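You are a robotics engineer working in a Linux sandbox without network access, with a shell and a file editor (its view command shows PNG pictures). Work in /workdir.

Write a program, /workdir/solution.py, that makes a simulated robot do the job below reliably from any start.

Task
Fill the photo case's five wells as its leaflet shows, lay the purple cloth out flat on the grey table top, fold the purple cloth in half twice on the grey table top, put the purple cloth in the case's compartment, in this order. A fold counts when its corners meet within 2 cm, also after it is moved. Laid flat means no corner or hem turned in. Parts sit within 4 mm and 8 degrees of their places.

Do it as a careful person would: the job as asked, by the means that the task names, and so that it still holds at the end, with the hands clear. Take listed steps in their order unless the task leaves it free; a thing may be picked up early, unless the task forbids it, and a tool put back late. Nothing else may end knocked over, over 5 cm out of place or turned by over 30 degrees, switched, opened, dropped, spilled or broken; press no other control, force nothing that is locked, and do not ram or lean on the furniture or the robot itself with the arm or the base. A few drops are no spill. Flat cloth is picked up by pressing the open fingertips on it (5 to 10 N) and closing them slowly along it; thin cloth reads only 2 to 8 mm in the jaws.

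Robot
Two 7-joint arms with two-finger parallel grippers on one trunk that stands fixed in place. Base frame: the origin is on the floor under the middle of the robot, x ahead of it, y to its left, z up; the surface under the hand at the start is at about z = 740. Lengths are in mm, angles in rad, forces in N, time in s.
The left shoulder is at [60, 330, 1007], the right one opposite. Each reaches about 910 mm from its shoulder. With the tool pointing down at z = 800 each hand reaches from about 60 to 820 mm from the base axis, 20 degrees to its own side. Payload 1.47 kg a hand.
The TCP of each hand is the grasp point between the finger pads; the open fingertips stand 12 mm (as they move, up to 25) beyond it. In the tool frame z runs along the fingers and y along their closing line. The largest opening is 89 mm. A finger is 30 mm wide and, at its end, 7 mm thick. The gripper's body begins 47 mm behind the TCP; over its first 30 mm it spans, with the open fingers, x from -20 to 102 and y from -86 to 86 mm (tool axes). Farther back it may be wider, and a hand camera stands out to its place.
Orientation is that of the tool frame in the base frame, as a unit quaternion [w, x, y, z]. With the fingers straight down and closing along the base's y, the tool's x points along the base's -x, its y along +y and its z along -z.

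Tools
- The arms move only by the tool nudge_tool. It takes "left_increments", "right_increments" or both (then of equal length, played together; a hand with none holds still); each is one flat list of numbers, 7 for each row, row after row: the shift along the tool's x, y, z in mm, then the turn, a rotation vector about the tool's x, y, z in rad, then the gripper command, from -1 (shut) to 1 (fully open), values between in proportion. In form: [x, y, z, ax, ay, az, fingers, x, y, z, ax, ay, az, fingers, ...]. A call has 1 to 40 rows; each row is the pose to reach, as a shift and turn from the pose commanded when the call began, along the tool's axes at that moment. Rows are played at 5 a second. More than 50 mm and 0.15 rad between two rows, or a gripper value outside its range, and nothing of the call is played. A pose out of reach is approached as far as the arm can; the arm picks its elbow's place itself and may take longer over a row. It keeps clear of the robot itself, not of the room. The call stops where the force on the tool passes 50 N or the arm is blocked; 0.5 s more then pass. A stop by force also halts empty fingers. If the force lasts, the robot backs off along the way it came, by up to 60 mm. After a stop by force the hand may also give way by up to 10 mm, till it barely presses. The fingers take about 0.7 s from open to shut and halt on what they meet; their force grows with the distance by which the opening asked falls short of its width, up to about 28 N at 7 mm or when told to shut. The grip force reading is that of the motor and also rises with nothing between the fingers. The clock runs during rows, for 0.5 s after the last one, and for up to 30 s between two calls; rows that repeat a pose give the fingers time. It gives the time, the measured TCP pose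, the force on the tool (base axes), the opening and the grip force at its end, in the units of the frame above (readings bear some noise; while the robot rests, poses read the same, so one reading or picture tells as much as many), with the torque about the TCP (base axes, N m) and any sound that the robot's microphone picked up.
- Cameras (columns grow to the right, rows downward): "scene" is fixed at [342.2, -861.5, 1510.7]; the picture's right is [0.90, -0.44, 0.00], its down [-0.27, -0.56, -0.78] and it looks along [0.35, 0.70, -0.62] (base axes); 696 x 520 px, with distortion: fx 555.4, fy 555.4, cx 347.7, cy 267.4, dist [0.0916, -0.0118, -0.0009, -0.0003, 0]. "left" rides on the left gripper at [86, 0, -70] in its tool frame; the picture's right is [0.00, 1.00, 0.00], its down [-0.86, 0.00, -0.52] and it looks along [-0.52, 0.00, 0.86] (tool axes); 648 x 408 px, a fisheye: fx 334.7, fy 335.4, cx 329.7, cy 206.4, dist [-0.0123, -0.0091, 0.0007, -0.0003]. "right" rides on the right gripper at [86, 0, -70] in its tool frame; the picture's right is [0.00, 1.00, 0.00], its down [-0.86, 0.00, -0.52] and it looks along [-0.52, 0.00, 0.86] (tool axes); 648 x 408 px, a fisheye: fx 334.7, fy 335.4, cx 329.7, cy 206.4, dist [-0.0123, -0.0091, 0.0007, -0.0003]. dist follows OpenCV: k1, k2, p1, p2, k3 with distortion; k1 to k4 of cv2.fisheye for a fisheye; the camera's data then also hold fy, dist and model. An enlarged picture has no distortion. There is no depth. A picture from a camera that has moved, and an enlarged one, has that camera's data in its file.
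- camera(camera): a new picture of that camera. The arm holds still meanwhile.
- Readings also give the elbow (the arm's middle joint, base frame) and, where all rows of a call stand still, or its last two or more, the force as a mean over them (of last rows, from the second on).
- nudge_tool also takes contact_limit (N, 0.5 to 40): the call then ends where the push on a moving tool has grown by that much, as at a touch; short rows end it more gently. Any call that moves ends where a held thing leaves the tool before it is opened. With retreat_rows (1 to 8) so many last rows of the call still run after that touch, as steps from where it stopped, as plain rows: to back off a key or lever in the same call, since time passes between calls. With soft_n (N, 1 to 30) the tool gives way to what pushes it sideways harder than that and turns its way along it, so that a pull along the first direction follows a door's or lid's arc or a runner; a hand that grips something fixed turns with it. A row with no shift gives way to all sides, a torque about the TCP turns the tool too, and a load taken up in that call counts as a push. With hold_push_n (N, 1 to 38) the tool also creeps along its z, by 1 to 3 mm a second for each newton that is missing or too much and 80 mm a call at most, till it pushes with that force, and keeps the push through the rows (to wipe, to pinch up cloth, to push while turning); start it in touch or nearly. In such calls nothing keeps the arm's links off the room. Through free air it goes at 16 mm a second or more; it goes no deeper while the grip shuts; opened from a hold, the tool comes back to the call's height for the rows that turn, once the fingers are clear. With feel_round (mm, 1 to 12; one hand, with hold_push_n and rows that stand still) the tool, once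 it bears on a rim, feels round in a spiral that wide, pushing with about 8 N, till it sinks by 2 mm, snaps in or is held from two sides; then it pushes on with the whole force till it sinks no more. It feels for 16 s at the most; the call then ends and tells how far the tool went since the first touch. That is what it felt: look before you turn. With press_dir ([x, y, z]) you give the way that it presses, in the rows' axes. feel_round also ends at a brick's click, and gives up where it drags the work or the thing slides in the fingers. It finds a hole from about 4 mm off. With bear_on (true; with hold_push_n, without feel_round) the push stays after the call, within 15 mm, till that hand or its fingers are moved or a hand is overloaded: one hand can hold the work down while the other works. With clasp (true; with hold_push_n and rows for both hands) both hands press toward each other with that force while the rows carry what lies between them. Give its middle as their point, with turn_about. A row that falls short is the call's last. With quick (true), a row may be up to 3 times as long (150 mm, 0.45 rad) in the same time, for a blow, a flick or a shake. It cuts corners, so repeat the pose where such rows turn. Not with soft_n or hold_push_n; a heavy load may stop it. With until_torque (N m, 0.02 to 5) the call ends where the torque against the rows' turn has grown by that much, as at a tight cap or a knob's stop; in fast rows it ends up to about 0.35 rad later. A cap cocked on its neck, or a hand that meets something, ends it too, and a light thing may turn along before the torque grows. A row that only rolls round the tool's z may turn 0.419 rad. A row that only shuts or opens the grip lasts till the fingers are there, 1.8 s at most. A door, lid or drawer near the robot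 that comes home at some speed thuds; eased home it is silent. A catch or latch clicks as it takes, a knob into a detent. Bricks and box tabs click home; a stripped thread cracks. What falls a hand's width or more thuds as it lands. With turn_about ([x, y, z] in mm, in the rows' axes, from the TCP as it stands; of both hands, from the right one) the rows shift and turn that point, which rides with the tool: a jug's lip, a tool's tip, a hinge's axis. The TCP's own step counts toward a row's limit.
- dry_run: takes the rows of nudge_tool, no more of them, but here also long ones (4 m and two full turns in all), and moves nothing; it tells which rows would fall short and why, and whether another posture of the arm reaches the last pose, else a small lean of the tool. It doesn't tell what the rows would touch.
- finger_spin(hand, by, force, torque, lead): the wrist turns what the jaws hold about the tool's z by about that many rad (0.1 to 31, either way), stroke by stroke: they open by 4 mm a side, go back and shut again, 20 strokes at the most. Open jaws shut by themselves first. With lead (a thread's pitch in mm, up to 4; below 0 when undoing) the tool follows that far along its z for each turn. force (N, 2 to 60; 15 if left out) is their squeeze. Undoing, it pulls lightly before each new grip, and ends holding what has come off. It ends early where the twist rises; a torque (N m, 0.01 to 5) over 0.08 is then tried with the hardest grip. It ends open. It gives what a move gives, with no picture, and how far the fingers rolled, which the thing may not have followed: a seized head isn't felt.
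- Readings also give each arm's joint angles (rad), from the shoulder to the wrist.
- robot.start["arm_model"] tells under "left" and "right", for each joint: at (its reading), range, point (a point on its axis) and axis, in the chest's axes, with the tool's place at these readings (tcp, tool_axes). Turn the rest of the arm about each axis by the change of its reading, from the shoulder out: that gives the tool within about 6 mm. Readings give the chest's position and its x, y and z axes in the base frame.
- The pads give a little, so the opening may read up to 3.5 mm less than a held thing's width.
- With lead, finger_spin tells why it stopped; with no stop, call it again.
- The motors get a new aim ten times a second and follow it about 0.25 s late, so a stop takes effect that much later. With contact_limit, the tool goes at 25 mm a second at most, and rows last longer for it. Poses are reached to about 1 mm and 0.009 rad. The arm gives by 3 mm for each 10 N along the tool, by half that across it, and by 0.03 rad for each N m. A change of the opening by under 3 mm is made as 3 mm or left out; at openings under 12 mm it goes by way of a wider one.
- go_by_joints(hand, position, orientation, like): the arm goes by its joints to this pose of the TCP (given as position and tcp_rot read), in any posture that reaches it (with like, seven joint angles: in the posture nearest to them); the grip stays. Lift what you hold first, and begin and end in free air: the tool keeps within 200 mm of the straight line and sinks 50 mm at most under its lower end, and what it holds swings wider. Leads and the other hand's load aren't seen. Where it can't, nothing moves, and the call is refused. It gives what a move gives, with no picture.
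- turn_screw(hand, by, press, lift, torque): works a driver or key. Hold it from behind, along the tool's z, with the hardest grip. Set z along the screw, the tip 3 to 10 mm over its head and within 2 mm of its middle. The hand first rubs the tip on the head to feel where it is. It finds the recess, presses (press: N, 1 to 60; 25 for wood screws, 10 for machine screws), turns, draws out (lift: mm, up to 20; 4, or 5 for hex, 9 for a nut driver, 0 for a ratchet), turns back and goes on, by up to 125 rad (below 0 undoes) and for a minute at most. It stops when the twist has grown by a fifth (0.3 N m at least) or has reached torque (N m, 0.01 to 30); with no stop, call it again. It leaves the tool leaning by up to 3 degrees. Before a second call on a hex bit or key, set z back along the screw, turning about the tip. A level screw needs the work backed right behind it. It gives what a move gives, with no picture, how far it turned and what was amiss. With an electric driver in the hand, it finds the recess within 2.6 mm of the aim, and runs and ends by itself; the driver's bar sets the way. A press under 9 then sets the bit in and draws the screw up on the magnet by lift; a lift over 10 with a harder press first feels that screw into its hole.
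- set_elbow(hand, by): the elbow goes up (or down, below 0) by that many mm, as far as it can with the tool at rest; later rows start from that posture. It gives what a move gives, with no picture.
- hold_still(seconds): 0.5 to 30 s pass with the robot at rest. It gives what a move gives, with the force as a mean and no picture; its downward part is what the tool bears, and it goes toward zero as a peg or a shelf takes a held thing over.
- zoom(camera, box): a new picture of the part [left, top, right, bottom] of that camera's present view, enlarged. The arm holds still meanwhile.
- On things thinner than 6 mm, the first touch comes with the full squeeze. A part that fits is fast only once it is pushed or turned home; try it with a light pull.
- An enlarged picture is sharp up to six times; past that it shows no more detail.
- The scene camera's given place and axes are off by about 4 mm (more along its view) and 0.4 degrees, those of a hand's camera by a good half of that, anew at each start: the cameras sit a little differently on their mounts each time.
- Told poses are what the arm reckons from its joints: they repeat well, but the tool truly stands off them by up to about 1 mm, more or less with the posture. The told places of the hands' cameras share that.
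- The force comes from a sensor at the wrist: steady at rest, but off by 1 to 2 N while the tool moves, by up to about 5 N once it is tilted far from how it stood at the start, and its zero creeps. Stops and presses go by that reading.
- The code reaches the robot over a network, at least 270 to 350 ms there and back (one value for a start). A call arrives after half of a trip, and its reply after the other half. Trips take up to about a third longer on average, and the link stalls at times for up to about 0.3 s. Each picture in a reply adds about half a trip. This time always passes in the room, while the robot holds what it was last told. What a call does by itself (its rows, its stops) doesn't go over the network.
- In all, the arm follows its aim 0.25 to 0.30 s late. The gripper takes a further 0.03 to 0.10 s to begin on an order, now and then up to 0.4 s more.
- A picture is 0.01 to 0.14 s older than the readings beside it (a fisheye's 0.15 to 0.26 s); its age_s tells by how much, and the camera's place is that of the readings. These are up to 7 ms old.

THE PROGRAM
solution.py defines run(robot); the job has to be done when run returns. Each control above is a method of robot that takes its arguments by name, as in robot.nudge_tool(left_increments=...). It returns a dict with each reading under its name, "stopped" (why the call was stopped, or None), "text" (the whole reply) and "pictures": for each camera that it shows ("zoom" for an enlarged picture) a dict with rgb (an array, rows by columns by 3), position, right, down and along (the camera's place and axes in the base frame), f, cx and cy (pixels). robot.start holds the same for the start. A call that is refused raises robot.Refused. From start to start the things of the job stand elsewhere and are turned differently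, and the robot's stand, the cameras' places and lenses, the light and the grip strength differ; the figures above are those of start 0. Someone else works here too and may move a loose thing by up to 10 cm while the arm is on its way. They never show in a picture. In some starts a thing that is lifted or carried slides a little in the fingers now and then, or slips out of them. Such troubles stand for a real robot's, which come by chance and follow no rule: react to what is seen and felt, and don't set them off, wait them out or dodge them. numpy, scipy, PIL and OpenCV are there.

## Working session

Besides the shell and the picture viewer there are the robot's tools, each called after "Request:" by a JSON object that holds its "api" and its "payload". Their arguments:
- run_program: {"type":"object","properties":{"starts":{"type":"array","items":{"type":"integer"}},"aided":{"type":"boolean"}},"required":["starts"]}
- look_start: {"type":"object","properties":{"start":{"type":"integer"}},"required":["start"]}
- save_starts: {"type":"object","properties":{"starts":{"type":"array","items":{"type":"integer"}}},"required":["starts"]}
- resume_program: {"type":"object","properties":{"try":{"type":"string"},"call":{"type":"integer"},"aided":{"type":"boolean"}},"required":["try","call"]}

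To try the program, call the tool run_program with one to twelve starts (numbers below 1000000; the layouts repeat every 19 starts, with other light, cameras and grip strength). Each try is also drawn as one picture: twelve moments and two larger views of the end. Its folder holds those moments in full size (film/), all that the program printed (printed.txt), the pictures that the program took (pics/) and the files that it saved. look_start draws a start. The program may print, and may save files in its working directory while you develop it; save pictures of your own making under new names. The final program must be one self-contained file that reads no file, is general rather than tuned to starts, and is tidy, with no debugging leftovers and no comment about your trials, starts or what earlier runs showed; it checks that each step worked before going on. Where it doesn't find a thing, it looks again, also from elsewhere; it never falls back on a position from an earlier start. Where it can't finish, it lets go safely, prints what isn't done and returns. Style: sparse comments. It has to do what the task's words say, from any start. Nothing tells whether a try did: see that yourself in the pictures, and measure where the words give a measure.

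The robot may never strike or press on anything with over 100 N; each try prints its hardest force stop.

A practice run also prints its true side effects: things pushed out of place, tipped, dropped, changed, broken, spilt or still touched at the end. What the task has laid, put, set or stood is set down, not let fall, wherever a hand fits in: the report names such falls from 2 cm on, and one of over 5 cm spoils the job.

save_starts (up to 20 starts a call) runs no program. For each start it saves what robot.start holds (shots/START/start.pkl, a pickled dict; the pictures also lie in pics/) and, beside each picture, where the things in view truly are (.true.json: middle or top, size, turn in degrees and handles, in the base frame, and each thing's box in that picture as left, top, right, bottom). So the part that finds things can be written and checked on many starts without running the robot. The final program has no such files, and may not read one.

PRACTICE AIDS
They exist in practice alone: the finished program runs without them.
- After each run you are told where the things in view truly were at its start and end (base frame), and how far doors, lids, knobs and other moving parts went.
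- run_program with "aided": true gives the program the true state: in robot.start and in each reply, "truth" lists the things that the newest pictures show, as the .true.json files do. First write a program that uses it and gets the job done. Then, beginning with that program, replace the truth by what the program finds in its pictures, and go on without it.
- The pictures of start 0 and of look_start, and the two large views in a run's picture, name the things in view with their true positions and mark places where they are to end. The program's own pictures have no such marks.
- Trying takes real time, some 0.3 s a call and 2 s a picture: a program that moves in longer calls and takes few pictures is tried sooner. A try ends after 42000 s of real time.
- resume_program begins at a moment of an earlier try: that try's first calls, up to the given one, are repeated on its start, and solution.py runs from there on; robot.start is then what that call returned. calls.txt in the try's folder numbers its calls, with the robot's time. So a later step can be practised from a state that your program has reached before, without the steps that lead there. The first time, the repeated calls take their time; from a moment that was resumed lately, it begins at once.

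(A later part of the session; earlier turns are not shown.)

```bash
cd /workdir && cat src/roomsee.py src/room.py
```

```text
# ---------------------------------------------------------------- colours and edges

def ramp(value, zero, one):
    return np.clip((value - zero) / (one - zero), 0, 1)


def near(value, middle, half_width):
    return ramp(np.abs(value - middle), 1.5 * half_width, 0.5 * half_width)


COLOURS = {
    "orange": lambda rg, gb, light: ramp(rg + gb, 0.58, 0.7) * ramp(rg, 0.08, 0.16),
    "wood": lambda rg, gb, light: near(rg, 0.17, 0.08) * near(gb, 0.29, 0.13),
    "foam": lambda rg, gb, light: near(rg, 0, 0.08) * near(gb, -0.05, 0.08) * ramp(light, -0.15, -0.4),
    "purple": lambda rg, gb, light: ramp(gb, -0.12, -0.28) * ramp(rg, 0.02, 0.1),
    "green": lambda rg, gb, light: ramp(rg, -0.15, -0.35) * ramp(gb, 0.08, 0.22),
    "yellow": lambda rg, gb, light: ramp(gb - 2.2 * rg, -0.02, 0.15) * ramp(gb, 0.25, 0.5) * ramp(rg, -0.1, 0),
    "blue": lambda rg, gb, light: ramp(rg + gb, -0.06, -0.3) * ramp(rg, 0.0, -0.08),
    "black": lambda rg, gb, light: ramp(light, -0.45, -0.8) * ramp(rg - gb, 0.45, 0.3),
    "white": lambda rg, gb, light: near(rg, 0.02, 0.08) * near(gb, 0.03, 0.12) * ramp(light, -0.2, 0.3),
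    "cream": lambda rg, gb, light: near(rg, 0.04, 0.09) * near(gb, 0.08, 0.12) * ramp(light, -0.7, -0.1),
}


def likeness(tone, colour):
    """From 0 to 1; a half where the picture shows nothing."""
    return np.nan_to_num(COLOURS[colour](*np.moveaxis(tone, -1, 0)), nan=0.5)


def find_edges(view, points, outward, reach, contrast):
    """Pixels of the best edge within `reach` mm of each point, its normal in mm per pixel, and its sharpness."""
    pixels = view.project(points)
    tangent = view.project(points + outward) - pixels
    scale = view.focal[0] / np.linalg.norm(points - view.origin, axis=1)
    normals = unit(tangent)
    steps = np.linspace(-1, 1, 31)
    offsets = np.maximum(reach * scale, 3)[:, None] * steps
    probes = pixels[:, None] + normals[:, None] * offsets[..., None]
    gap = normals[:, None] * np.maximum(offsets[:, -1] / 12, 1.2)[:, None, None]
    strength = np.nan_to_num(contrast(view.tone_at(probes - gap) - view.tone_at(probes + gap))) * (1 - 0.5 * steps ** 2)
    best, rows = np.clip(strength.argmax(1), 1, 29), np.arange(len(points))
    before, peak, after = (strength[rows, best + k] for k in (-1, 0, 1))
    fine = np.clip((before - after) / np.minimum(2 * (before - 2 * peak + after), -1e-9), -1, 1)
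    found = pixels + normals * (offsets[rows, best] + fine * offsets[:, 16])[:, None]
    return found, normals / scale[:, None], ramp(peak, 0.02, 0.1), np.isfinite(view.tone_at(pixels)[:, 0])


def any_step(change):
    return np.linalg.norm(change, axis=-1)


def darker_inside(change):
    return -change[..., 2]


def warmer_inside(change):
    return change[..., 0] + change[..., 1]


def fit_edges(views, outline, guess, reaches, contrast, slack=None):
    """Fit `outline(values, view) -> points, outward` to the pictures; also gives the share of it that was seen."""
    values = guess = np.array(guess, float)
    slack = np.full(len(guess), 1e3) if slack is None else np.array(slack, float)

    def misses(trial):
        shapes = [outline(trial, view)[0] for view in views]
        return np.concatenate([((view.project(shape) - found) * normals).sum(1)
                               for view, shape, (found, normals, _, _) in zip(views, shapes, edges)])

    for reach in reaches:
        edges = [find_edges(view, *outline(values, view), reach, contrast) for view in views]
        sharp, shown = (np.concatenate([edge[k] for edge in edges]) for k in (2, 3))
        miss, step = misses(values), np.zeros(len(values))
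        slopes = np.array([misses(values + nudge) - miss for nudge in np.eye(len(values)) / 100]).T * 100
        for _ in range(8):
            trusted = slopes.T * sharp ** 2 / (1 + ((miss + slopes @ step) / (reach / 4)) ** 2)
            step = -np.linalg.solve(trusted @ slopes + np.diag(slack ** -2), trusted @ miss + (values - guess) / slack ** 2)
        values = values + step
    return values, float(sharp @ (np.abs(misses(values)) < 0.4 * reaches[-1]) / max(shown.sum(), len(shown) / 3))


# ---------------------------------------------------------------- seeing the room

TABLE_SIZE = (797.0, 920.0)
CASE_SIZE, CASE_TOP, CASE_FLOOR = (336.0, 216.0), TABLE_Z + 26, TABLE_Z + 5
COMPARTMENT_AT, COMPARTMENT_SIZE = (56.0, 0.0), (216.0, 208.0)
FOAM_AT, FOAM_SIZE, WELL_DEPTH = (-108.0, 0.0), (112.0, 208.0), 14.0
BOARD_SIZE, BOARD_TOP = (320.0, 80.0), TABLE_Z + 9
FIELD = (np.array([120.0, -760.0]), np.array([1000.0, 640.0]))


def colour_cast(view):
    """The tint of the grey table top, the commonest in the middle of the work space."""
    tone = view.tone(at(lattice((380, -350), (750, 350), 5), TABLE_Z)).reshape(-1, 3) + view.cast
    tint = tone[np.abs(tone).max(1) < 0.4, :2]
    middle = np.median(tint, axis=0)
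    return np.r_[np.median(tint[np.abs(tint - middle).max(1) < 0.06], axis=0), 0]


def find_table(left_view, right_view):
    grid = lattice(*FIELD, 2)
    left, right = (view.tone(at(grid, TABLE_Z)) for view in (left_view, right_view))
    xs, ys = grid[0, :, 0], grid[:, 0, 1]
    light = np.median(np.nan_to_num(np.where(ys[:, None] > 0, left[..., 2], right[..., 2]))[np.abs(ys) < 330], axis=0)
    rise = np.exp(ndimage.minimum_filter1d(light, 13, origin=-6)[3:]) - np.exp(light[:-3])
    front = xs[np.argmax(rise * (xs[:-3] < 480))] + 3
    strip = (xs > front + 10) & (xs < front + 480)
    wood = np.median(likeness(right[:, strip], "wood"), axis=1)
    light = np.median(np.nan_to_num(left[:, strip, 2]), axis=1)
    seam = ndimage.uniform_filter1d(wood, 61, origin=30) * (wood - np.roll(wood, -4))
    brink = np.roll(np.abs(light - np.roll(light, -4)), -int(TABLE_SIZE[1] / 2))
    side = ys[np.argmax((seam + np.minimum(brink, 0.3)) * (ys < -300))] + 4
    return Box([front + TABLE_SIZE[0] / 2, side + TABLE_SIZE[1] / 2], 0, *TABLE_SIZE)


def match_box(view, table, z, size, panels):
    """The best place on the table for a box with panels (colour, middle, size, weight), and its score."""
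    step, half = 5.0, 5.0 * np.ceil(np.hypot(*size) / 10 + 3)
    low, high = table.centre - table.half, table.centre + table.half - [200, 0]
    grid, stencil = lattice(low - half, high + half, step), lattice((-half, -half), (half + 1, half + 1), step)
    tone, on_table = view.tone(at(grid, z)), table.gap(grid) < 0
    fields = {colour: np.float32(np.where(on_table, 2 * likeness(tone, colour) - 1, -1)) for colour, *_ in panels}
    best = (-np.inf,)
    for yaw in range(-180, 180, 3):
        box, score = Box([0, 0], yaw, *size), 0
        for colour, middle, extent, weight in panels:
            cover = np.float32(ramp(Box(box.point(middle), yaw, *extent).gap(stencil), step / 2, -step / 2))
            score = score + weight * cv2.matchTemplate(fields[colour], cover, cv2.TM_CCORR) / cover.sum()
        row, column = np.unravel_index(score.argmax(), score.shape)
        if score[row, column] > best[0]:
            best = (score[row, column], Box(grid[row, column] + half, yaw, *size, z))
    return best


def refine_box(views, box, reaches):
    def outline(values, view):
        moved = Box(values[:2], values[2], *2 * box.half)
        return at(moved.outline(24), box.top), at(np.tile(heading(values[2] + np.arange(90, 361, 90)), (24, 1)), 0)

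    values, seen = fit_edges(views, outline, [*box.centre, box.yaw], reaches, warmer_inside)
    return Box(values[:2], values[2], *2 * box.half, box.top), seen


def find_case(view, table):
    score, case = match_box(view, table, CASE_TOP, CASE_SIZE,
                            [("orange", (58, 0), (220, 216), 0.7), ("foam", FOAM_AT, FOAM_SIZE, 0.3)])
    return refine_box([view], case, (14, 7, 4))[0] if score > 0.35 else None


def find_board(view, table):
    score, board = match_box(view, table, BOARD_TOP, BOARD_SIZE, [("wood", (0, 0), BOARD_SIZE, 1.0)])
    return refine_box([view], board, (10, 5))[0] if score > -0.2 else None


def find_leaflet(view, table, known):
    """The printed stand at the back: the largest stretch of busy pattern there."""
    grid = lattice(table.centre - table.half + [350, 15], table.centre + table.half - [90, 15], 3)
    light = view.tone(at(grid, TABLE_Z))[..., 2]
    busy = ndimage.maximum_filter(np.nan_to_num(light, nan=-9), 5) - ndimage.minimum_filter(np.nan_to_num(light, nan=9), 5) > 0.22
    for thing in known:
        busy &= thing.gap(grid) > 25
    blob = largest_blob(busy)
    return Prism(grid[blob], TABLE_Z + 270) if blob.sum() > 600 else None


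def find_heap(views, table):
    grid = lattice(*FIELD, 3)
    purple = np.any([likeness(view.tone(at(grid, TABLE_Z + 15)), "purple") > 0.6 for view in views], axis=0)
    blob = largest_blob(purple & (table.gap(grid) < 30))
    return grid[blob] if blob.sum() > 200 else None


def ring(centre, radius, count=48):
    outward = at(heading(np.arange(count) * 360 / count), 0)
    return centre + radius * outward, outward


def find_wells(view, case):
    """Rows of x, y, radius for the five dark circles in the foam, the widest first."""
    foam = Box(case.point(FOAM_AT), case.yaw, *FOAM_SIZE)
    local = lattice(-foam.half, foam.half, 1)
    light = np.nan_to_num(view.tone(at(foam.point(local), CASE_TOP))[..., 2], nan=-0.5)
    slopes = [np.clip(ndimage.gaussian_filter(light, 1, order=order), -0.06, 0.06) for order in ((0, 1), (1, 0))]
    radii, stencil = np.arange(10, 31, 1.0), lattice((-33, -33), (34, 34), 1)
    scores = []
    for radius in radii:
        band = ramp(np.abs(np.linalg.norm(stencil, axis=2) - radius), 1.2, 0)
        scores.append(sum(cv2.filter2D(slope, -1, band * unit(stencil)[..., k] / band.sum(), borderType=cv2.BORDER_CONSTANT)
                          for k, slope in enumerate(slopes)))
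    scores, wells = np.array(scores), []
    for _ in range(5):
        size, row, column = np.unravel_index(scores.argmax(), scores.shape)
        if scores[size, row, column] < 0.025:
            return None
        wells.append([*foam.point(local[row, column]), radii[size]])
        scores[:, np.linalg.norm(local - local[row, column], axis=2) < radii[size] + 14] = 0
    return np.array(sorted(wells, key=lambda well: -well[2]))


def refine_well(view, xy, radius):
    """Where the well is in this picture, or None if it is not near `xy`."""
    xy, seen = fit_edges([view], lambda values, _: ring(at(values, CASE_TOP), radius), xy, (6, 3, 1.5, 1), darker_inside)
    return xy if seen > 0.6 else None


def calibrate(views, wells):
    """The camera's true seat on the hand and the wells' true places, from pictures at several turns and heights."""
    def outline(values, view):
        view.remount(values[:6])
        rings = [ring(at(xy, CASE_TOP), radius) for xy, radius in zip(values[6:].reshape(-1, 2), wells[:, 2])]
        return [np.vstack(column) for column in zip(*rings)]

    guess = np.r_[np.zeros(6), wells[:, :2].ravel()]
    values, seen = fit_edges(views, outline, guess, (10, 5, 2, 1), darker_inside, [4] * 6 + [100] * 2 * len(wells))
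    return values[:6], values[6:].reshape(-1, 2), seen


# ---------------------------------------------------------------- what stands where

WELL_PLAY = 1.0


class Room:
    def __init__(self, robot):
        self.robot = robot
        self.table = self.case = self.board = self.leaflet = self.heap = None
        self.cloth = None
        self.wells, self.parts = {}, {}

    def survey(self):
        robot, left, right = self.robot, self.robot.left, self.robot.right
        for x, y in ((480, -230), (420, -160), (550, -300)):
            robot.follow({left: [(*left.vantage(at([x, y + 490], TABLE_Z), 590, 90, -18), MAX_OPENING)],
                          right: [(*right.vantage(at([x, y], TABLE_Z), 590, 270, -26, 26), MAX_OPENING)]})
            views = [robot.look(left), robot.look(right)]
            for hand, view in zip((left, right), views):
                hand.cast = view.cast = colour_cast(view)
            self.table = find_table(*views)
            if self.take_in(views):
                return
        raise GiveUp("the case was not found")

    def take_in(self, views):
        case, heap = find_case(views[-1], self.table), find_heap(views, self.table)
        if heap is not None:
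            self.cloth, self.heap = heap.mean(0), Prism(heap, TABLE_Z + 55)
        if case is not None:
            self.case, self.board = case, find_board(views[-1], self.table)
            known = [thing for thing in (self.case, self.board, self.heap) if thing]
            self.leaflet = find_leaflet(views[-1], self.table, known) or self.leaflet
            say("  room", self.table.centre, case.centre, case.yaw, self.cloth)
        return case is not None

    def look_for_case(self):
        robot, hand = self.robot, self.robot.right
        for yaw in (270, 180, 90):
            target = at(np.minimum(self.case.centre, [550, -180]), TABLE_Z)
            robot.travel(hand, *hand.vantage(target, 560, yaw, -24, 24))
            if self.take_in([robot.look(hand)]):
                return
        raise GiveUp("the case was not found")

    def well_view(self, yaw, distance=290, along=0):
        hand, target = self.robot.right, at(self.case.point(np.add(FOAM_AT, [0, along])), CASE_TOP)
        yaw += bearing(target - hand.kin.shoulder)
        self.robot.travel(hand, *hand.vantage(target, distance, yaw, -12 if distance > 250 else 0, 20))
        return self.robot.zoom(hand, target, 0.42 * distance)

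    def measure_wells(self):
        """Find the wells, give each its part by width, and learn how the right camera sits."""
        kinds = sorted(KINDS, key=lambda kind: -kind.radius)
        views = [self.well_view(-70)]
        wells = find_wells(views[0], self.case)
        if wells is None or np.abs(wells[:, 2] - [kind.radius + WELL_PLAY for kind in kinds]).max() > 2:
            return False
        wells[:, 2] = [kind.radius + WELL_PLAY for kind in kinds]
        views += [self.well_view(*pose) for pose in ((-70, 180, -50), (-160,), (-250,), (-250, 180, 50))]
        mount, places, seen = calibrate(views, wells)
        say("  calibrated", mount, seen * 100)
        if seen > 0.8:
            self.robot.right.mount = mount
            self.wells = dict(zip(kinds, self.case.local(places)))
        return seen > 0.8

    def well(self, kind):
        return self.case.point(self.wells[kind])

    def ground(self, xy):
        if self.case.gap(xy) < 0:
            return CASE_TOP if self.case.local(xy)[0] < FOAM_AT[0] + FOAM_SIZE[0] / 2 else CASE_FLOOR
        return BOARD_TOP if self.board and self.board.gap(xy) < 0 else TABLE_Z

    def look_for_parts(self, kinds, attempt):
        """Note roughly where those parts are; each attempt looks from another place."""
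        robot, hand = self.robot, self.robot.right
        corner = self.table.centre - self.table.half
        shift, yaw = (((240, 220), 270), ((240, 260), 180), ((200, 180), 90), ((300, 420), 270))[attempt % 4]
        robot.travel(hand, *hand.vantage(at(corner + shift, TABLE_Z), 480, yaw, -15, 20), MAX_OPENING)
        robot.untangle(hand)
        view = robot.look(hand)
        self.parts = {kind: part for kind, part in self.parts.items() if kind not in kinds}

        def allowed(grid):
            free = self.table.gap(grid) < (15 if attempt < 2 else 90)
            if self.leaflet:
                free &= self.leaflet.gap(grid) > 20
            return free & (self.case.gap(grid) > 0) if attempt == 0 else free

        for part in spot_parts(view, kinds, allowed, self.ground):
            apart = all(norm((part.centre - other.centre)[:2]) > 24 for other in self.parts.values())
            if apart and part.kind not in self.parts and part.score > 0.15:
                self.parts[part.kind] = part
                say("  spotted", part.kind.name, part.centre, part.tilt, part.score * 100)

    def clearance(self, hand, position, rot, opening, skip=None):
        """How far the gripper and the wrist stay from the table and from what stands on it."""
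        things = [self.case, self.board, self.leaflet] + [part for kind, part in self.parts.items() if kind is not skip]
        points = position + gripper_points(round(opening)) @ rot.T
        margins = np.zeros(len(points))
        if rot[2, 2] > -0.85:
            joints = hand.kin.solve(position, rot)
            if joints is None:
                return -99.0
            points, margins = np.vstack([points, hand.kin.forward(joints)[2][5]]), np.r_[margins, 70]
        return float((np.min([points[:, 2] - TABLE_Z] + [thing.distance(points) for thing in things if thing], axis=0) - margins).min())
```

```bash
cd /workdir && cat src/partsee.py src/parts.py
```

```text
# ---------------------------------------------------------------- seeing the parts

class Kind:
    """A turned part: its profile as (height, radius, colour of the stretch that ends there), from the foot up."""

    def __init__(self, name, key_colour, diameter, profile, rims):
        self.name, self.key_colour, self.radius, self.rims = name, key_colour, diameter / 2, np.array(rims, float)
        self.profile = np.array([(0, 0)] + [point[:2] for point in profile], float)
        self.colours = [point[2] for point in profile]
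        self.height = self.profile[:, 0].max()

    @cache
    def stencil(self, slant):
        """Per colour, spots in the picture plane and their weights, for a view `slant` degrees off the axis."""
        sine, cosine = np.sin(np.radians(slant)), np.cos(np.radians(slant))
        names = sorted({colour for colour in self.colours if colour})
        canvas, depth = np.zeros((101, 101), int), []
        around = heading(np.arange(0, 360, 1.5))
        for start, end, colour in zip(self.profile, self.profile[1:], self.colours):
            for height, radius in np.linspace(start, end, int(1.5 * norm(end - start)) + 2):
                height, (front, side) = height - self.height / 2, (radius * around).T
                label = np.full(len(side), names.index(colour) + 1 if colour else -1)
                depth.append(np.c_[height * cosine + front * sine, height * sine - front * cosine, side, label])
        depth = np.vstack(depth)
        _, along, across, label = np.round(depth[np.argsort(depth[:, 0])]).astype(int).T
        canvas[across + 50, along + 50] = label
        spots, stencil = lattice((-50, -50), (51, 51), 2), {}
        for label, colour in enumerate(names, 1):
            inside = canvas == label
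            halo = (cv2.dilate(np.uint8(inside), disc(5)) > 0) & ~inside & (canvas >= 0)
            weights = (inside - 0.8 * halo * inside.sum() / max(halo.sum(), 1))[::2, ::2] * 8 / ((canvas > 0).sum() + (canvas != 0).sum())
            stencil[colour] = spots[weights != 0], weights[weights != 0]
        return stencil


# In the leaflet's order; each stands upright in the well of its own width.
KINDS = [
    Kind("puck light", "white", 52,
         [(0, 26, None), (28.5, 26, None), (28.5, 23, "white"), (32, 22, "white"), (33, 0, "white")],
         [(1.5, 25.9), (28.4, 26), (31.5, 22)]),
    Kind("macro lens", "black", 38.5,
         [(0, 18.6, "black"), (8, 19, "black"), (30, 19, "black"), (38, 18.6, "black"), (38, 15.4, "black"), (38, 0, "blue")],
         [(0, 18.6), (38, 18.65), (38, 15.45)]),
    Kind("ball head", "blue", 29,
         [(0, 14.4, "blue"), (30, 14.4, "blue"), (34, 11, "blue"), (41, 8, None), (46, 4, None),
          (46, 12.5, "black"), (51, 12.5, "black"), (51, 3, "black"), (56, 3, None), (56, 0, None)],
         [(0.7, 14.3), (30, 14.4), (46.5, 12.6), (50.9, 12.35), (55.6, 3)]),
    Kind("putty pot", "green", 33.7,
         [(0, 16.5, "cream"), (27, 16.5, "cream"), (36, 16.75, "green"), (36, 0, "green")],
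         [(1.3, 16.5), (27.3, 16.7), (35.4, 16.65)]),
    Kind("lens spray", "yellow", 22,
         [(0, 11, "yellow"), (41, 11, "yellow"), (46, 7.5, "yellow"), (62, 7.5, "white"), (62, 0, "white")],
         [(1.2, 10.9), (45.8, 7.7), (61.2, 7.45)]),
]


class Part:
    def __init__(self, kind, centre, axis, score=0.0):
        self.kind, self.centre, self.axis, self.score = kind, np.array(centre, float), unit(axis), score
        self.foot = self.centre - self.axis * kind.height / 2
        self.tilt = angle_between(axis, UP)

    def moved(self, shift, rot=np.eye(3)):
        return Part(self.kind, shift + rot @ self.centre, rot @ self.axis, self.score)

    def distance(self, points):
        offset = points - self.centre
        along = offset @ self.axis
        side = np.linalg.norm(offset - along[..., None] * self.axis, axis=-1) - self.kind.radius
        along = np.abs(along) - self.kind.height / 2
        return np.hypot(np.maximum(side, 0), np.maximum(along, 0)) + np.minimum(np.maximum(side, along), 0)

    def frame(self, eye):
        side = unit(np.cross(self.axis, eye - self.centre))
        return np.array([np.cross(side, self.axis), side, self.axis])

    def visible_edges(self, eye):
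        """Points and outward directions on the rims and flanks that show, in `frame` from the foot."""
        eye, kind, points, outward = self.frame(eye) @ (eye - self.foot), self.kind, [], []
        for height, radius in kind.rims:
            rim, out = ring(UP * height, radius, int(2.5 * radius) + 6)
            points.append(rim)
            outward.append(np.cross(np.cross(UP, out), eye - rim))
        for (low, radius), (high, other) in zip(kind.profile, kind.profile[1:]):
            for sense in (-1, 1) if high - low > 4.5 and abs(radius - other) < 0.5 else ():
                out = at(heading(sense * np.degrees(np.arccos(min(radius / eye[0], 1)))), 0)
                heights = np.arange(low + 2, high - 1, 2)
                points.append(radius * out + np.outer(heights, UP))
                outward.append(np.tile(out, (len(heights), 1)))
        points, outward = np.vstack(points), unit(np.vstack(outward))
        sight = points[:, None] + unit(eye - points)[:, None] * np.arange(1, 70, 1.0)[:, None]
        girth = np.interp(sight[..., 2], kind.profile[1:-1, 0], kind.profile[1:-1, 1], left=0, right=0)
        shown = ~(np.hypot(sight[..., 0], sight[..., 1]) < girth - 0.9).any(1)
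        return points[shown], outward[shown]


TOPPLED = [at(heading(yaw) * np.sin(np.radians(tilt)), np.cos(np.radians(tilt)))
           for tilt, step in ((30, 45), (50, 30), (68, 15), (90, 15), (110, 30)) for yaw in range(0, 360, step)]


def match_part(view, kind, guess, reach, ground, axes):
    """The pose within `reach` of the guess whose colours best match the picture."""
    sight, span = unit(view.origin - guess), 2 * int(reach / 2) + 52
    plane = np.array([unit(np.cross(view.axes[:, 1], -sight)), unit(np.cross(-sight, np.cross(view.axes[:, 1], -sight)))])
    patch = guess + lattice((-span, -span), (span + 1, span + 1), 2) @ plane
    tone = view.tone(patch)
    fields = {colour: np.float32(likeness(tone, colour)) for colour in kind.stencil(0)}
    best = Part(kind, guess, UP, -1.0)
    for axis in axes:
        along, score = unit(plane @ axis + 1e-6), -0.1 * (axis[2] < 0.99)
        for colour, (spots, weights) in kind.stencil(5 * round(angle_between(axis, sight) / 5)).items():
            kernel = np.zeros((53, 53), np.float32)
            np.add.at(kernel, tuple(np.round(spots @ [along, left_of(along)] / 2).astype(int).T[::-1] + 26), weights)
            score = score + cv2.matchTemplate(fields[colour], kernel, cv2.TM_CCORR)
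        row, column = np.unravel_index(score.argmax(), score.shape)
        if score[row, column] > best.score:
            height = ground + kind.height / 2 * abs(axis[2]) + kind.radius * norm(axis[:2])
            best = Part(kind, view.on_plane(view.project(patch[row + 26, column + 26]), height), axis, float(score[row, column]))
    return best


def spot_parts(view, kinds, allowed, ground):
    """Likely places of those kinds in a wide picture, the likeliest first."""
    grid = lattice(*FIELD, 3)
    tone, free, found = view.tone(at(grid, TABLE_Z + 30)), allowed(grid), []
    for kind in kinds:
        field = np.float32(likeness(tone, kind.key_colour) * np.isfinite(tone[..., 0]))
        blobs = (cv2.GaussianBlur(field, (0, 0), kind.radius / 6) - cv2.GaussianBlur(field, (0, 0), kind.radius / 2.5)) * free
        peaks = np.argwhere((blobs == ndimage.maximum_filter(blobs, 15)) & (blobs > 0.08))
        for row, column in sorted(peaks, key=lambda peak: -blobs[tuple(peak)])[:4]:
            found.append(match_part(view, kind, at(grid[row, column], TABLE_Z + 30), 24, ground(grid[row, column]), [UP] + TOPPLED))
    return sorted(found, key=lambda part: -part.score)


def refine_part(views, part, reaches=(6, 4, 2.5, 1.5, 1), slack=(20, 20, 20, 10, 10)):
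    """The part fitted to the edges in the pictures; its score is the share of its edges that was seen."""
    for reach in reaches:
        tilts = part.frame(part.centre + [1.0, 0.37, 0.21])[:2]
        edges = {view: (*part.visible_edges(view.origin), part.frame(view.origin)) for view in views}

        def swing(values):
            return Rotation.from_rotvec(np.radians(values[3:]) @ tilts).as_matrix()

        def outline(values, view):
            points, outward, frame = edges[view]
            return part.centre + values[:3] + (points - UP * part.kind.height / 2) @ frame @ swing(values).T, outward @ frame

        values, seen = fit_edges(views, outline, np.zeros(5), (reach,), any_step, slack)
        part = Part(part.kind, part.centre + values[:3], swing(values) @ part.axis, seen)
    return part


def locate_part(views, kind, guess, reach, ground):
    """The best fit near the guess, upright or toppled."""
    best = Part(kind, guess, UP)
    for axes in ([UP], TOPPLED):
        for view in views:
            match = match_part(view, kind, guess, reach, ground, axes)
            if match.score > 0.1:
                best = max(best, refine_part(views, match), key=lambda part: part.score)
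            if best.score > 0.72:
                return best
    return best


# ---------------------------------------------------------------- filling the wells

CARRY_Z = TABLE_Z + 86
SURE = 0.5


class Packer:
    def __init__(self, robot, room):
        self.robot, self.room, self.hand = robot, room, robot.right

    # ---- looking

    def inspect(self, kind, guess, ground, reach=30):
        """Fit the part in two close pictures from different sides."""
        robot, hand, views = self.robot, self.hand, []
        away = bearing(guess - hand.kin.shoulder)
        first = np.clip((hand.yaw() - away) % 360, 60, 300)
        for yaw in (first, first + (70 if first < 180 else -70)):
            robot.travel(hand, *hand.vantage(guess, 200, away + yaw), MAX_OPENING)
            views.append(robot.zoom(hand, guess, reach + 40))
        part = locate_part(views, kind, guess, reach, ground)
        say("  inspect", kind.name, part.centre, part.tilt, part.score * 100, Spy.me.truth.get(kind.name, {}).get("centre"))
        return part if part.score > SURE else None

    def find(self, kind, waiting, first_look):
        room = self.room
        for attempt in range(first_look, first_look + 6):
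            if kind not in room.parts:
                room.look_for_parts(waiting, attempt)
            if kind in room.parts:
                guess = room.parts.pop(kind).centre
                part = self.inspect(kind, guess, room.ground(guess))
                if part:
                    room.parts[kind] = part
                    return part
        raise GiveUp(f"the {kind.name} was not found")

    def in_hand(self, expected):
        """The held part in the tool's axes as the camera sees it, or None if it is gone."""
        hand, kind = self.hand, expected.kind
        if hand.width < 2 * kind.radius - 9:
            return None
        view = self.robot.zoom(hand, hand.pos + hand.rot @ expected.centre, 48)
        best = None
        for drop, swing in sorted(product((0, 7, 14), (0, -12, 12, -25, 25)), key=lambda slide: slide[0] + abs(slide[1])):
            guess = expected.moved(0, turn([0, 1, 0], swing)).moved(hand.pos - drop * UP, hand.rot)
            part = refine_part([view], guess, (4, 2.5, 1.5, 1), (4, 4, 4, 5, 5))
            best = part if best is None or part.score > best.score else best
            if best.score > 0.6:
                break
        held = best.moved(-hand.rot.T @ hand.pos, hand.rot.T)
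        say("  held", held.centre - expected.centre, angle_between(held.axis, expected.axis), held.score * 100)
        return held if held.score > 0.35 else expected

    def is_seated(self, part):
        offset = part.foot - at(self.room.well(part.kind), CASE_TOP - WELL_DEPTH)
        return norm(offset[:2]) < 5 and offset[2] < 3 and part.tilt < 5

    # ---- planning

    def pose_for(self, held, foot, yaw):
        """The tool's pose that holds the part upright on that foot."""
        rot = tool_axes(yaw)
        rot = turn(np.cross(rot @ held.axis, UP), angle_between(rot @ held.axis, UP)) @ rot
        return foot - rot @ held.foot, rot

    def best_pose(self, poses, opening, skip):
        """Of (cost, position, axes), the reachable one with the best mix of cost, clearance and short turn."""
        hand, ranked = self.hand, []
        for cost, position, rot in poses:
            if hand.kin.ease(position, rot) > 0 and hand.kin.ease(position + 85 * UP, rot) > 0:
                room = min(self.room.clearance(hand, position + rise * UP, rot, opening, skip) for rise in (0, 25))
                cost += abs(hand.kin.solve(position, rot)[6] - hand.joints[6]) - 2 * min(room, 12) - 10 * min(room, 1.5)
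                ranked.append((cost, position, rot, room))
        return min(ranked, key=lambda pose: pose[0], default=None)

    def plan_grasp(self, part):
        kind, reach = part.kind, tip_length(2 * part.kind.radius)
        seat = at(self.room.well(kind), CASE_TOP - WELL_DEPTH)
        plans = []
        for margin in (18, 9):
            poses = []
            if part.tilt < 12:
                for pitch in (0, -15, -30):
                    rots = [tool_axes(yaw, pitch) for yaw in range(0, 360, 15)]
                    tips = part.foot + part.axis * (WELL_DEPTH + 3 - pitch / 4)
                    if any(self.hand.kin.ease(tips - part.foot + seat - reach * rot[:, 2], rot) > 0.05 for rot in rots):
                        poses += [(-pitch / 2, tips - reach * rot[:, 2], rot) for rot in rots]
            else:
                for pitch, height, depth in product((22, 11, 0, -11), (21, 26, 31), (3, 6, 9)):
                    rot = tool_axes(bearing(-part.axis), pitch)
                    cost = max(part.tilt - pitch - 45, 0) / 3 + abs(height - kind.height / 2) / 3 - 2.2 * depth
                    poses.append((cost, part.foot + height * part.axis + (depth - reach) * rot[:, 2], rot))
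            best = self.best_pose(poses, 2 * kind.radius + margin, kind)
            if best:
                plans.append((*best, 2 * kind.radius + margin))
                if best[3] > 2.5:
                    break
        return min(plans, key=lambda plan: plan[0])[1:] if plans else None

    def free_spots(self):
        room, shoulder = self.room, self.hand.kin.shoulder[:2]
        spots = lattice(*FIELD, 25).reshape(-1, 2)
        gaps = [-room.table.gap(spots) - 15] + [thing.gap(spots) for thing in (room.case, room.board, room.heap) if thing]
        gaps += [np.linalg.norm(spots - part.centre[:2], axis=1) - 40 for part in room.parts.values()]
        gaps = np.min(gaps + ([room.leaflet.gap(spots) - 40] if room.leaflet else []), axis=0)
        reach = np.linalg.norm(spots - shoulder, axis=1)
        good = (gaps > 32) & (reach > 250) & (reach < 670)
        return spots[good][np.argsort(np.abs(reach - 500)[good] / 8 - np.minimum(gaps[good], 70))]

    # ---- moving

    def pick(self, part):
        """Grip the part and lift it; gives it in the tool's axes, or None."""
        robot, hand, kind = self.robot, self.hand, part.kind
        plan = self.plan_grasp(part)
        if plan is None:
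            raise GiveUp(f"the {kind.name} cannot be gripped where it is")
        position, rot, _, opening = plan
        say("  grasp", position, bearing(rot[:, 1]) - 90, angle_between(rot[:, 2], -UP), plan[2], opening)
        del self.room.parts[kind]
        robot.travel(hand, position + UP * (kind.height - 5), rot, opening)
        if robot.move(hand, position, speed=25, contact_limit=5):
            seen = refine_part([robot.zoom(hand, part.centre, 48)], part, (3, 1.5, 1), (3, 3, 3, 3, 3))
            say("  at grip", seen.centre - part.centre, seen.score * 100)
            if seen.score > 0.3:
                robot.grip([hand], 2 * kind.radius - 10, rows=3, settle=2)
                if abs(hand.width - 2 * kind.radius) < 5:
                    held = part.moved(-hand.rot.T @ hand.pos, hand.rot.T)
                    robot.move(hand, at(hand.pos, hand.pos[2] + CARRY_Z - part.foot[2] + kind.radius * norm(part.axis[:2])), speed=150)
                    return Part(kind, held.centre * [1, 0, 1], held.axis * [1, 0, 1])
                robot.grip([hand], opening)
        robot.move(hand, hand.pos + 70 * UP, speed=150)
        return None

    def let_go(self, kind, back):
        self.robot.grip([self.hand], 2 * kind.radius + 10, rows=3, settle=2)
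        self.robot.move(self.hand, self.hand.pos + back, speed=120, settle=0)

    def stand_up(self, held):
        """Set a toppled part on its foot on a free spot of the table."""
        robot, hand, kind = self.robot, self.hand, held.kind
        best = None
        for spot in self.free_spots()[:40]:
            foot = at(spot, TABLE_Z)
            pose = self.best_pose([(0, *self.pose_for(held, foot + 6 * UP, yaw)) for yaw in range(0, 360, 20)], 2 * kind.radius + 10, kind)
            if pose and (best is None or pose[3] > best[1][3]):
                best = (foot, pose)
                if pose[3] > 7:
                    break
        if best is None:
            raise GiveUp(f"there is no room to stand the {kind.name} up")
        foot, (_, position, rot, _) = best
        say("  stand at", foot, bearing(rot[:, 1]) - 90, angle_between(rot[:, 2], -UP), best[1][3])
        robot.travel(hand, position + 40 * UP, rot, floor=TABLE_Z + 170)
        held = self.in_hand(held)
        if held:
            position, rot = self.pose_for(held, foot, hand.yaw())
            robot.move(hand, position + 20 * UP, rot)
            robot.move(hand, position - 6 * UP, speed=15, contact_limit=2.5)
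            self.let_go(kind, 25 * UP - 60 * hand.rot[:, 2])
            robot.move(hand, hand.pos + 120 * UP, settle=0)
            self.room.parts[kind] = Part(kind, foot + UP * kind.height / 2, UP)

    def insert(self, held):
        """Put the held part in its well; False if it was lost on the way."""
        robot, hand, room, kind = self.robot, self.hand, self.room, held.kind
        for _ in range(5):
            seat = at(room.well(kind), CASE_TOP - WELL_DEPTH)
            pose = self.best_pose([(0, *self.pose_for(held, seat + 10 * UP, yaw)) for yaw in range(0, 360, 15)], 2 * kind.radius + 10, kind)
            if pose is None:
                break
            yaw = bearing(pose[2][:, 1]) - 90
            position, rot = self.pose_for(held, at(seat[:2] + (kind.radius - 4) * heading(yaw), CARRY_Z), yaw)
            robot.travel(hand, position, rot, floor=position[2])
            held = self.in_hand(held)
            if held is None:
                return False
            xy = refine_well(robot.zoom(hand, at(seat, CASE_TOP), kind.radius + 18), seat[:2], kind.radius + WELL_PLAY)
            if xy is None:
                room.look_for_case()
                continue
            say("  well", xy - seat[:2])
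            room.wells[kind] = room.case.local(xy)
            position, rot = self.pose_for(held, at(xy, seat[2]), yaw)
            robot.move(hand, position + (WELL_DEPTH + 12) * UP, rot, speed=120)
            robot.move(hand, position - 4 * UP, rot, speed=15, contact_limit=3)
            say("  depth", hand.pos[2] - position[2])
            if hand.width > kind.radius and WELL_DEPTH - 4 < hand.pos[2] - position[2] < WELL_DEPTH + 3:
                robot.grip([hand], hand.opening, settle=3, hold_push_n=6, feel_round=3)
            if hand.width < kind.radius or hand.pos[2] - position[2] < 6:
                self.let_go(kind, 60 * UP)
                return True
            robot.move(hand, hand.pos + 40 * UP, speed=100)
        self.stand_up(held)
        return False

    def pack(self, kind, waiting):
        room = self.room
        for attempt in range(7):
            part = self.find(kind, waiting, min(attempt, 1))
            if self.is_seated(part):
                return
            held = self.pick(part)
            if held and angle_between(held.axis, -UP) > 35:
                self.stand_up(held)
            elif held and self.insert(held):
                floor = CASE_TOP - WELL_DEPTH
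                part = self.inspect(kind, at(room.well(kind), floor + kind.height / 2), floor, 8)
                if part:
                    room.parts[kind] = part
                    if self.is_seated(part):
                        return
        raise GiveUp(f"the {kind.name} could not be seated")

    def fill(self):
        for index, kind in enumerate(KINDS):
            self.pack(kind, KINDS[index:])
```

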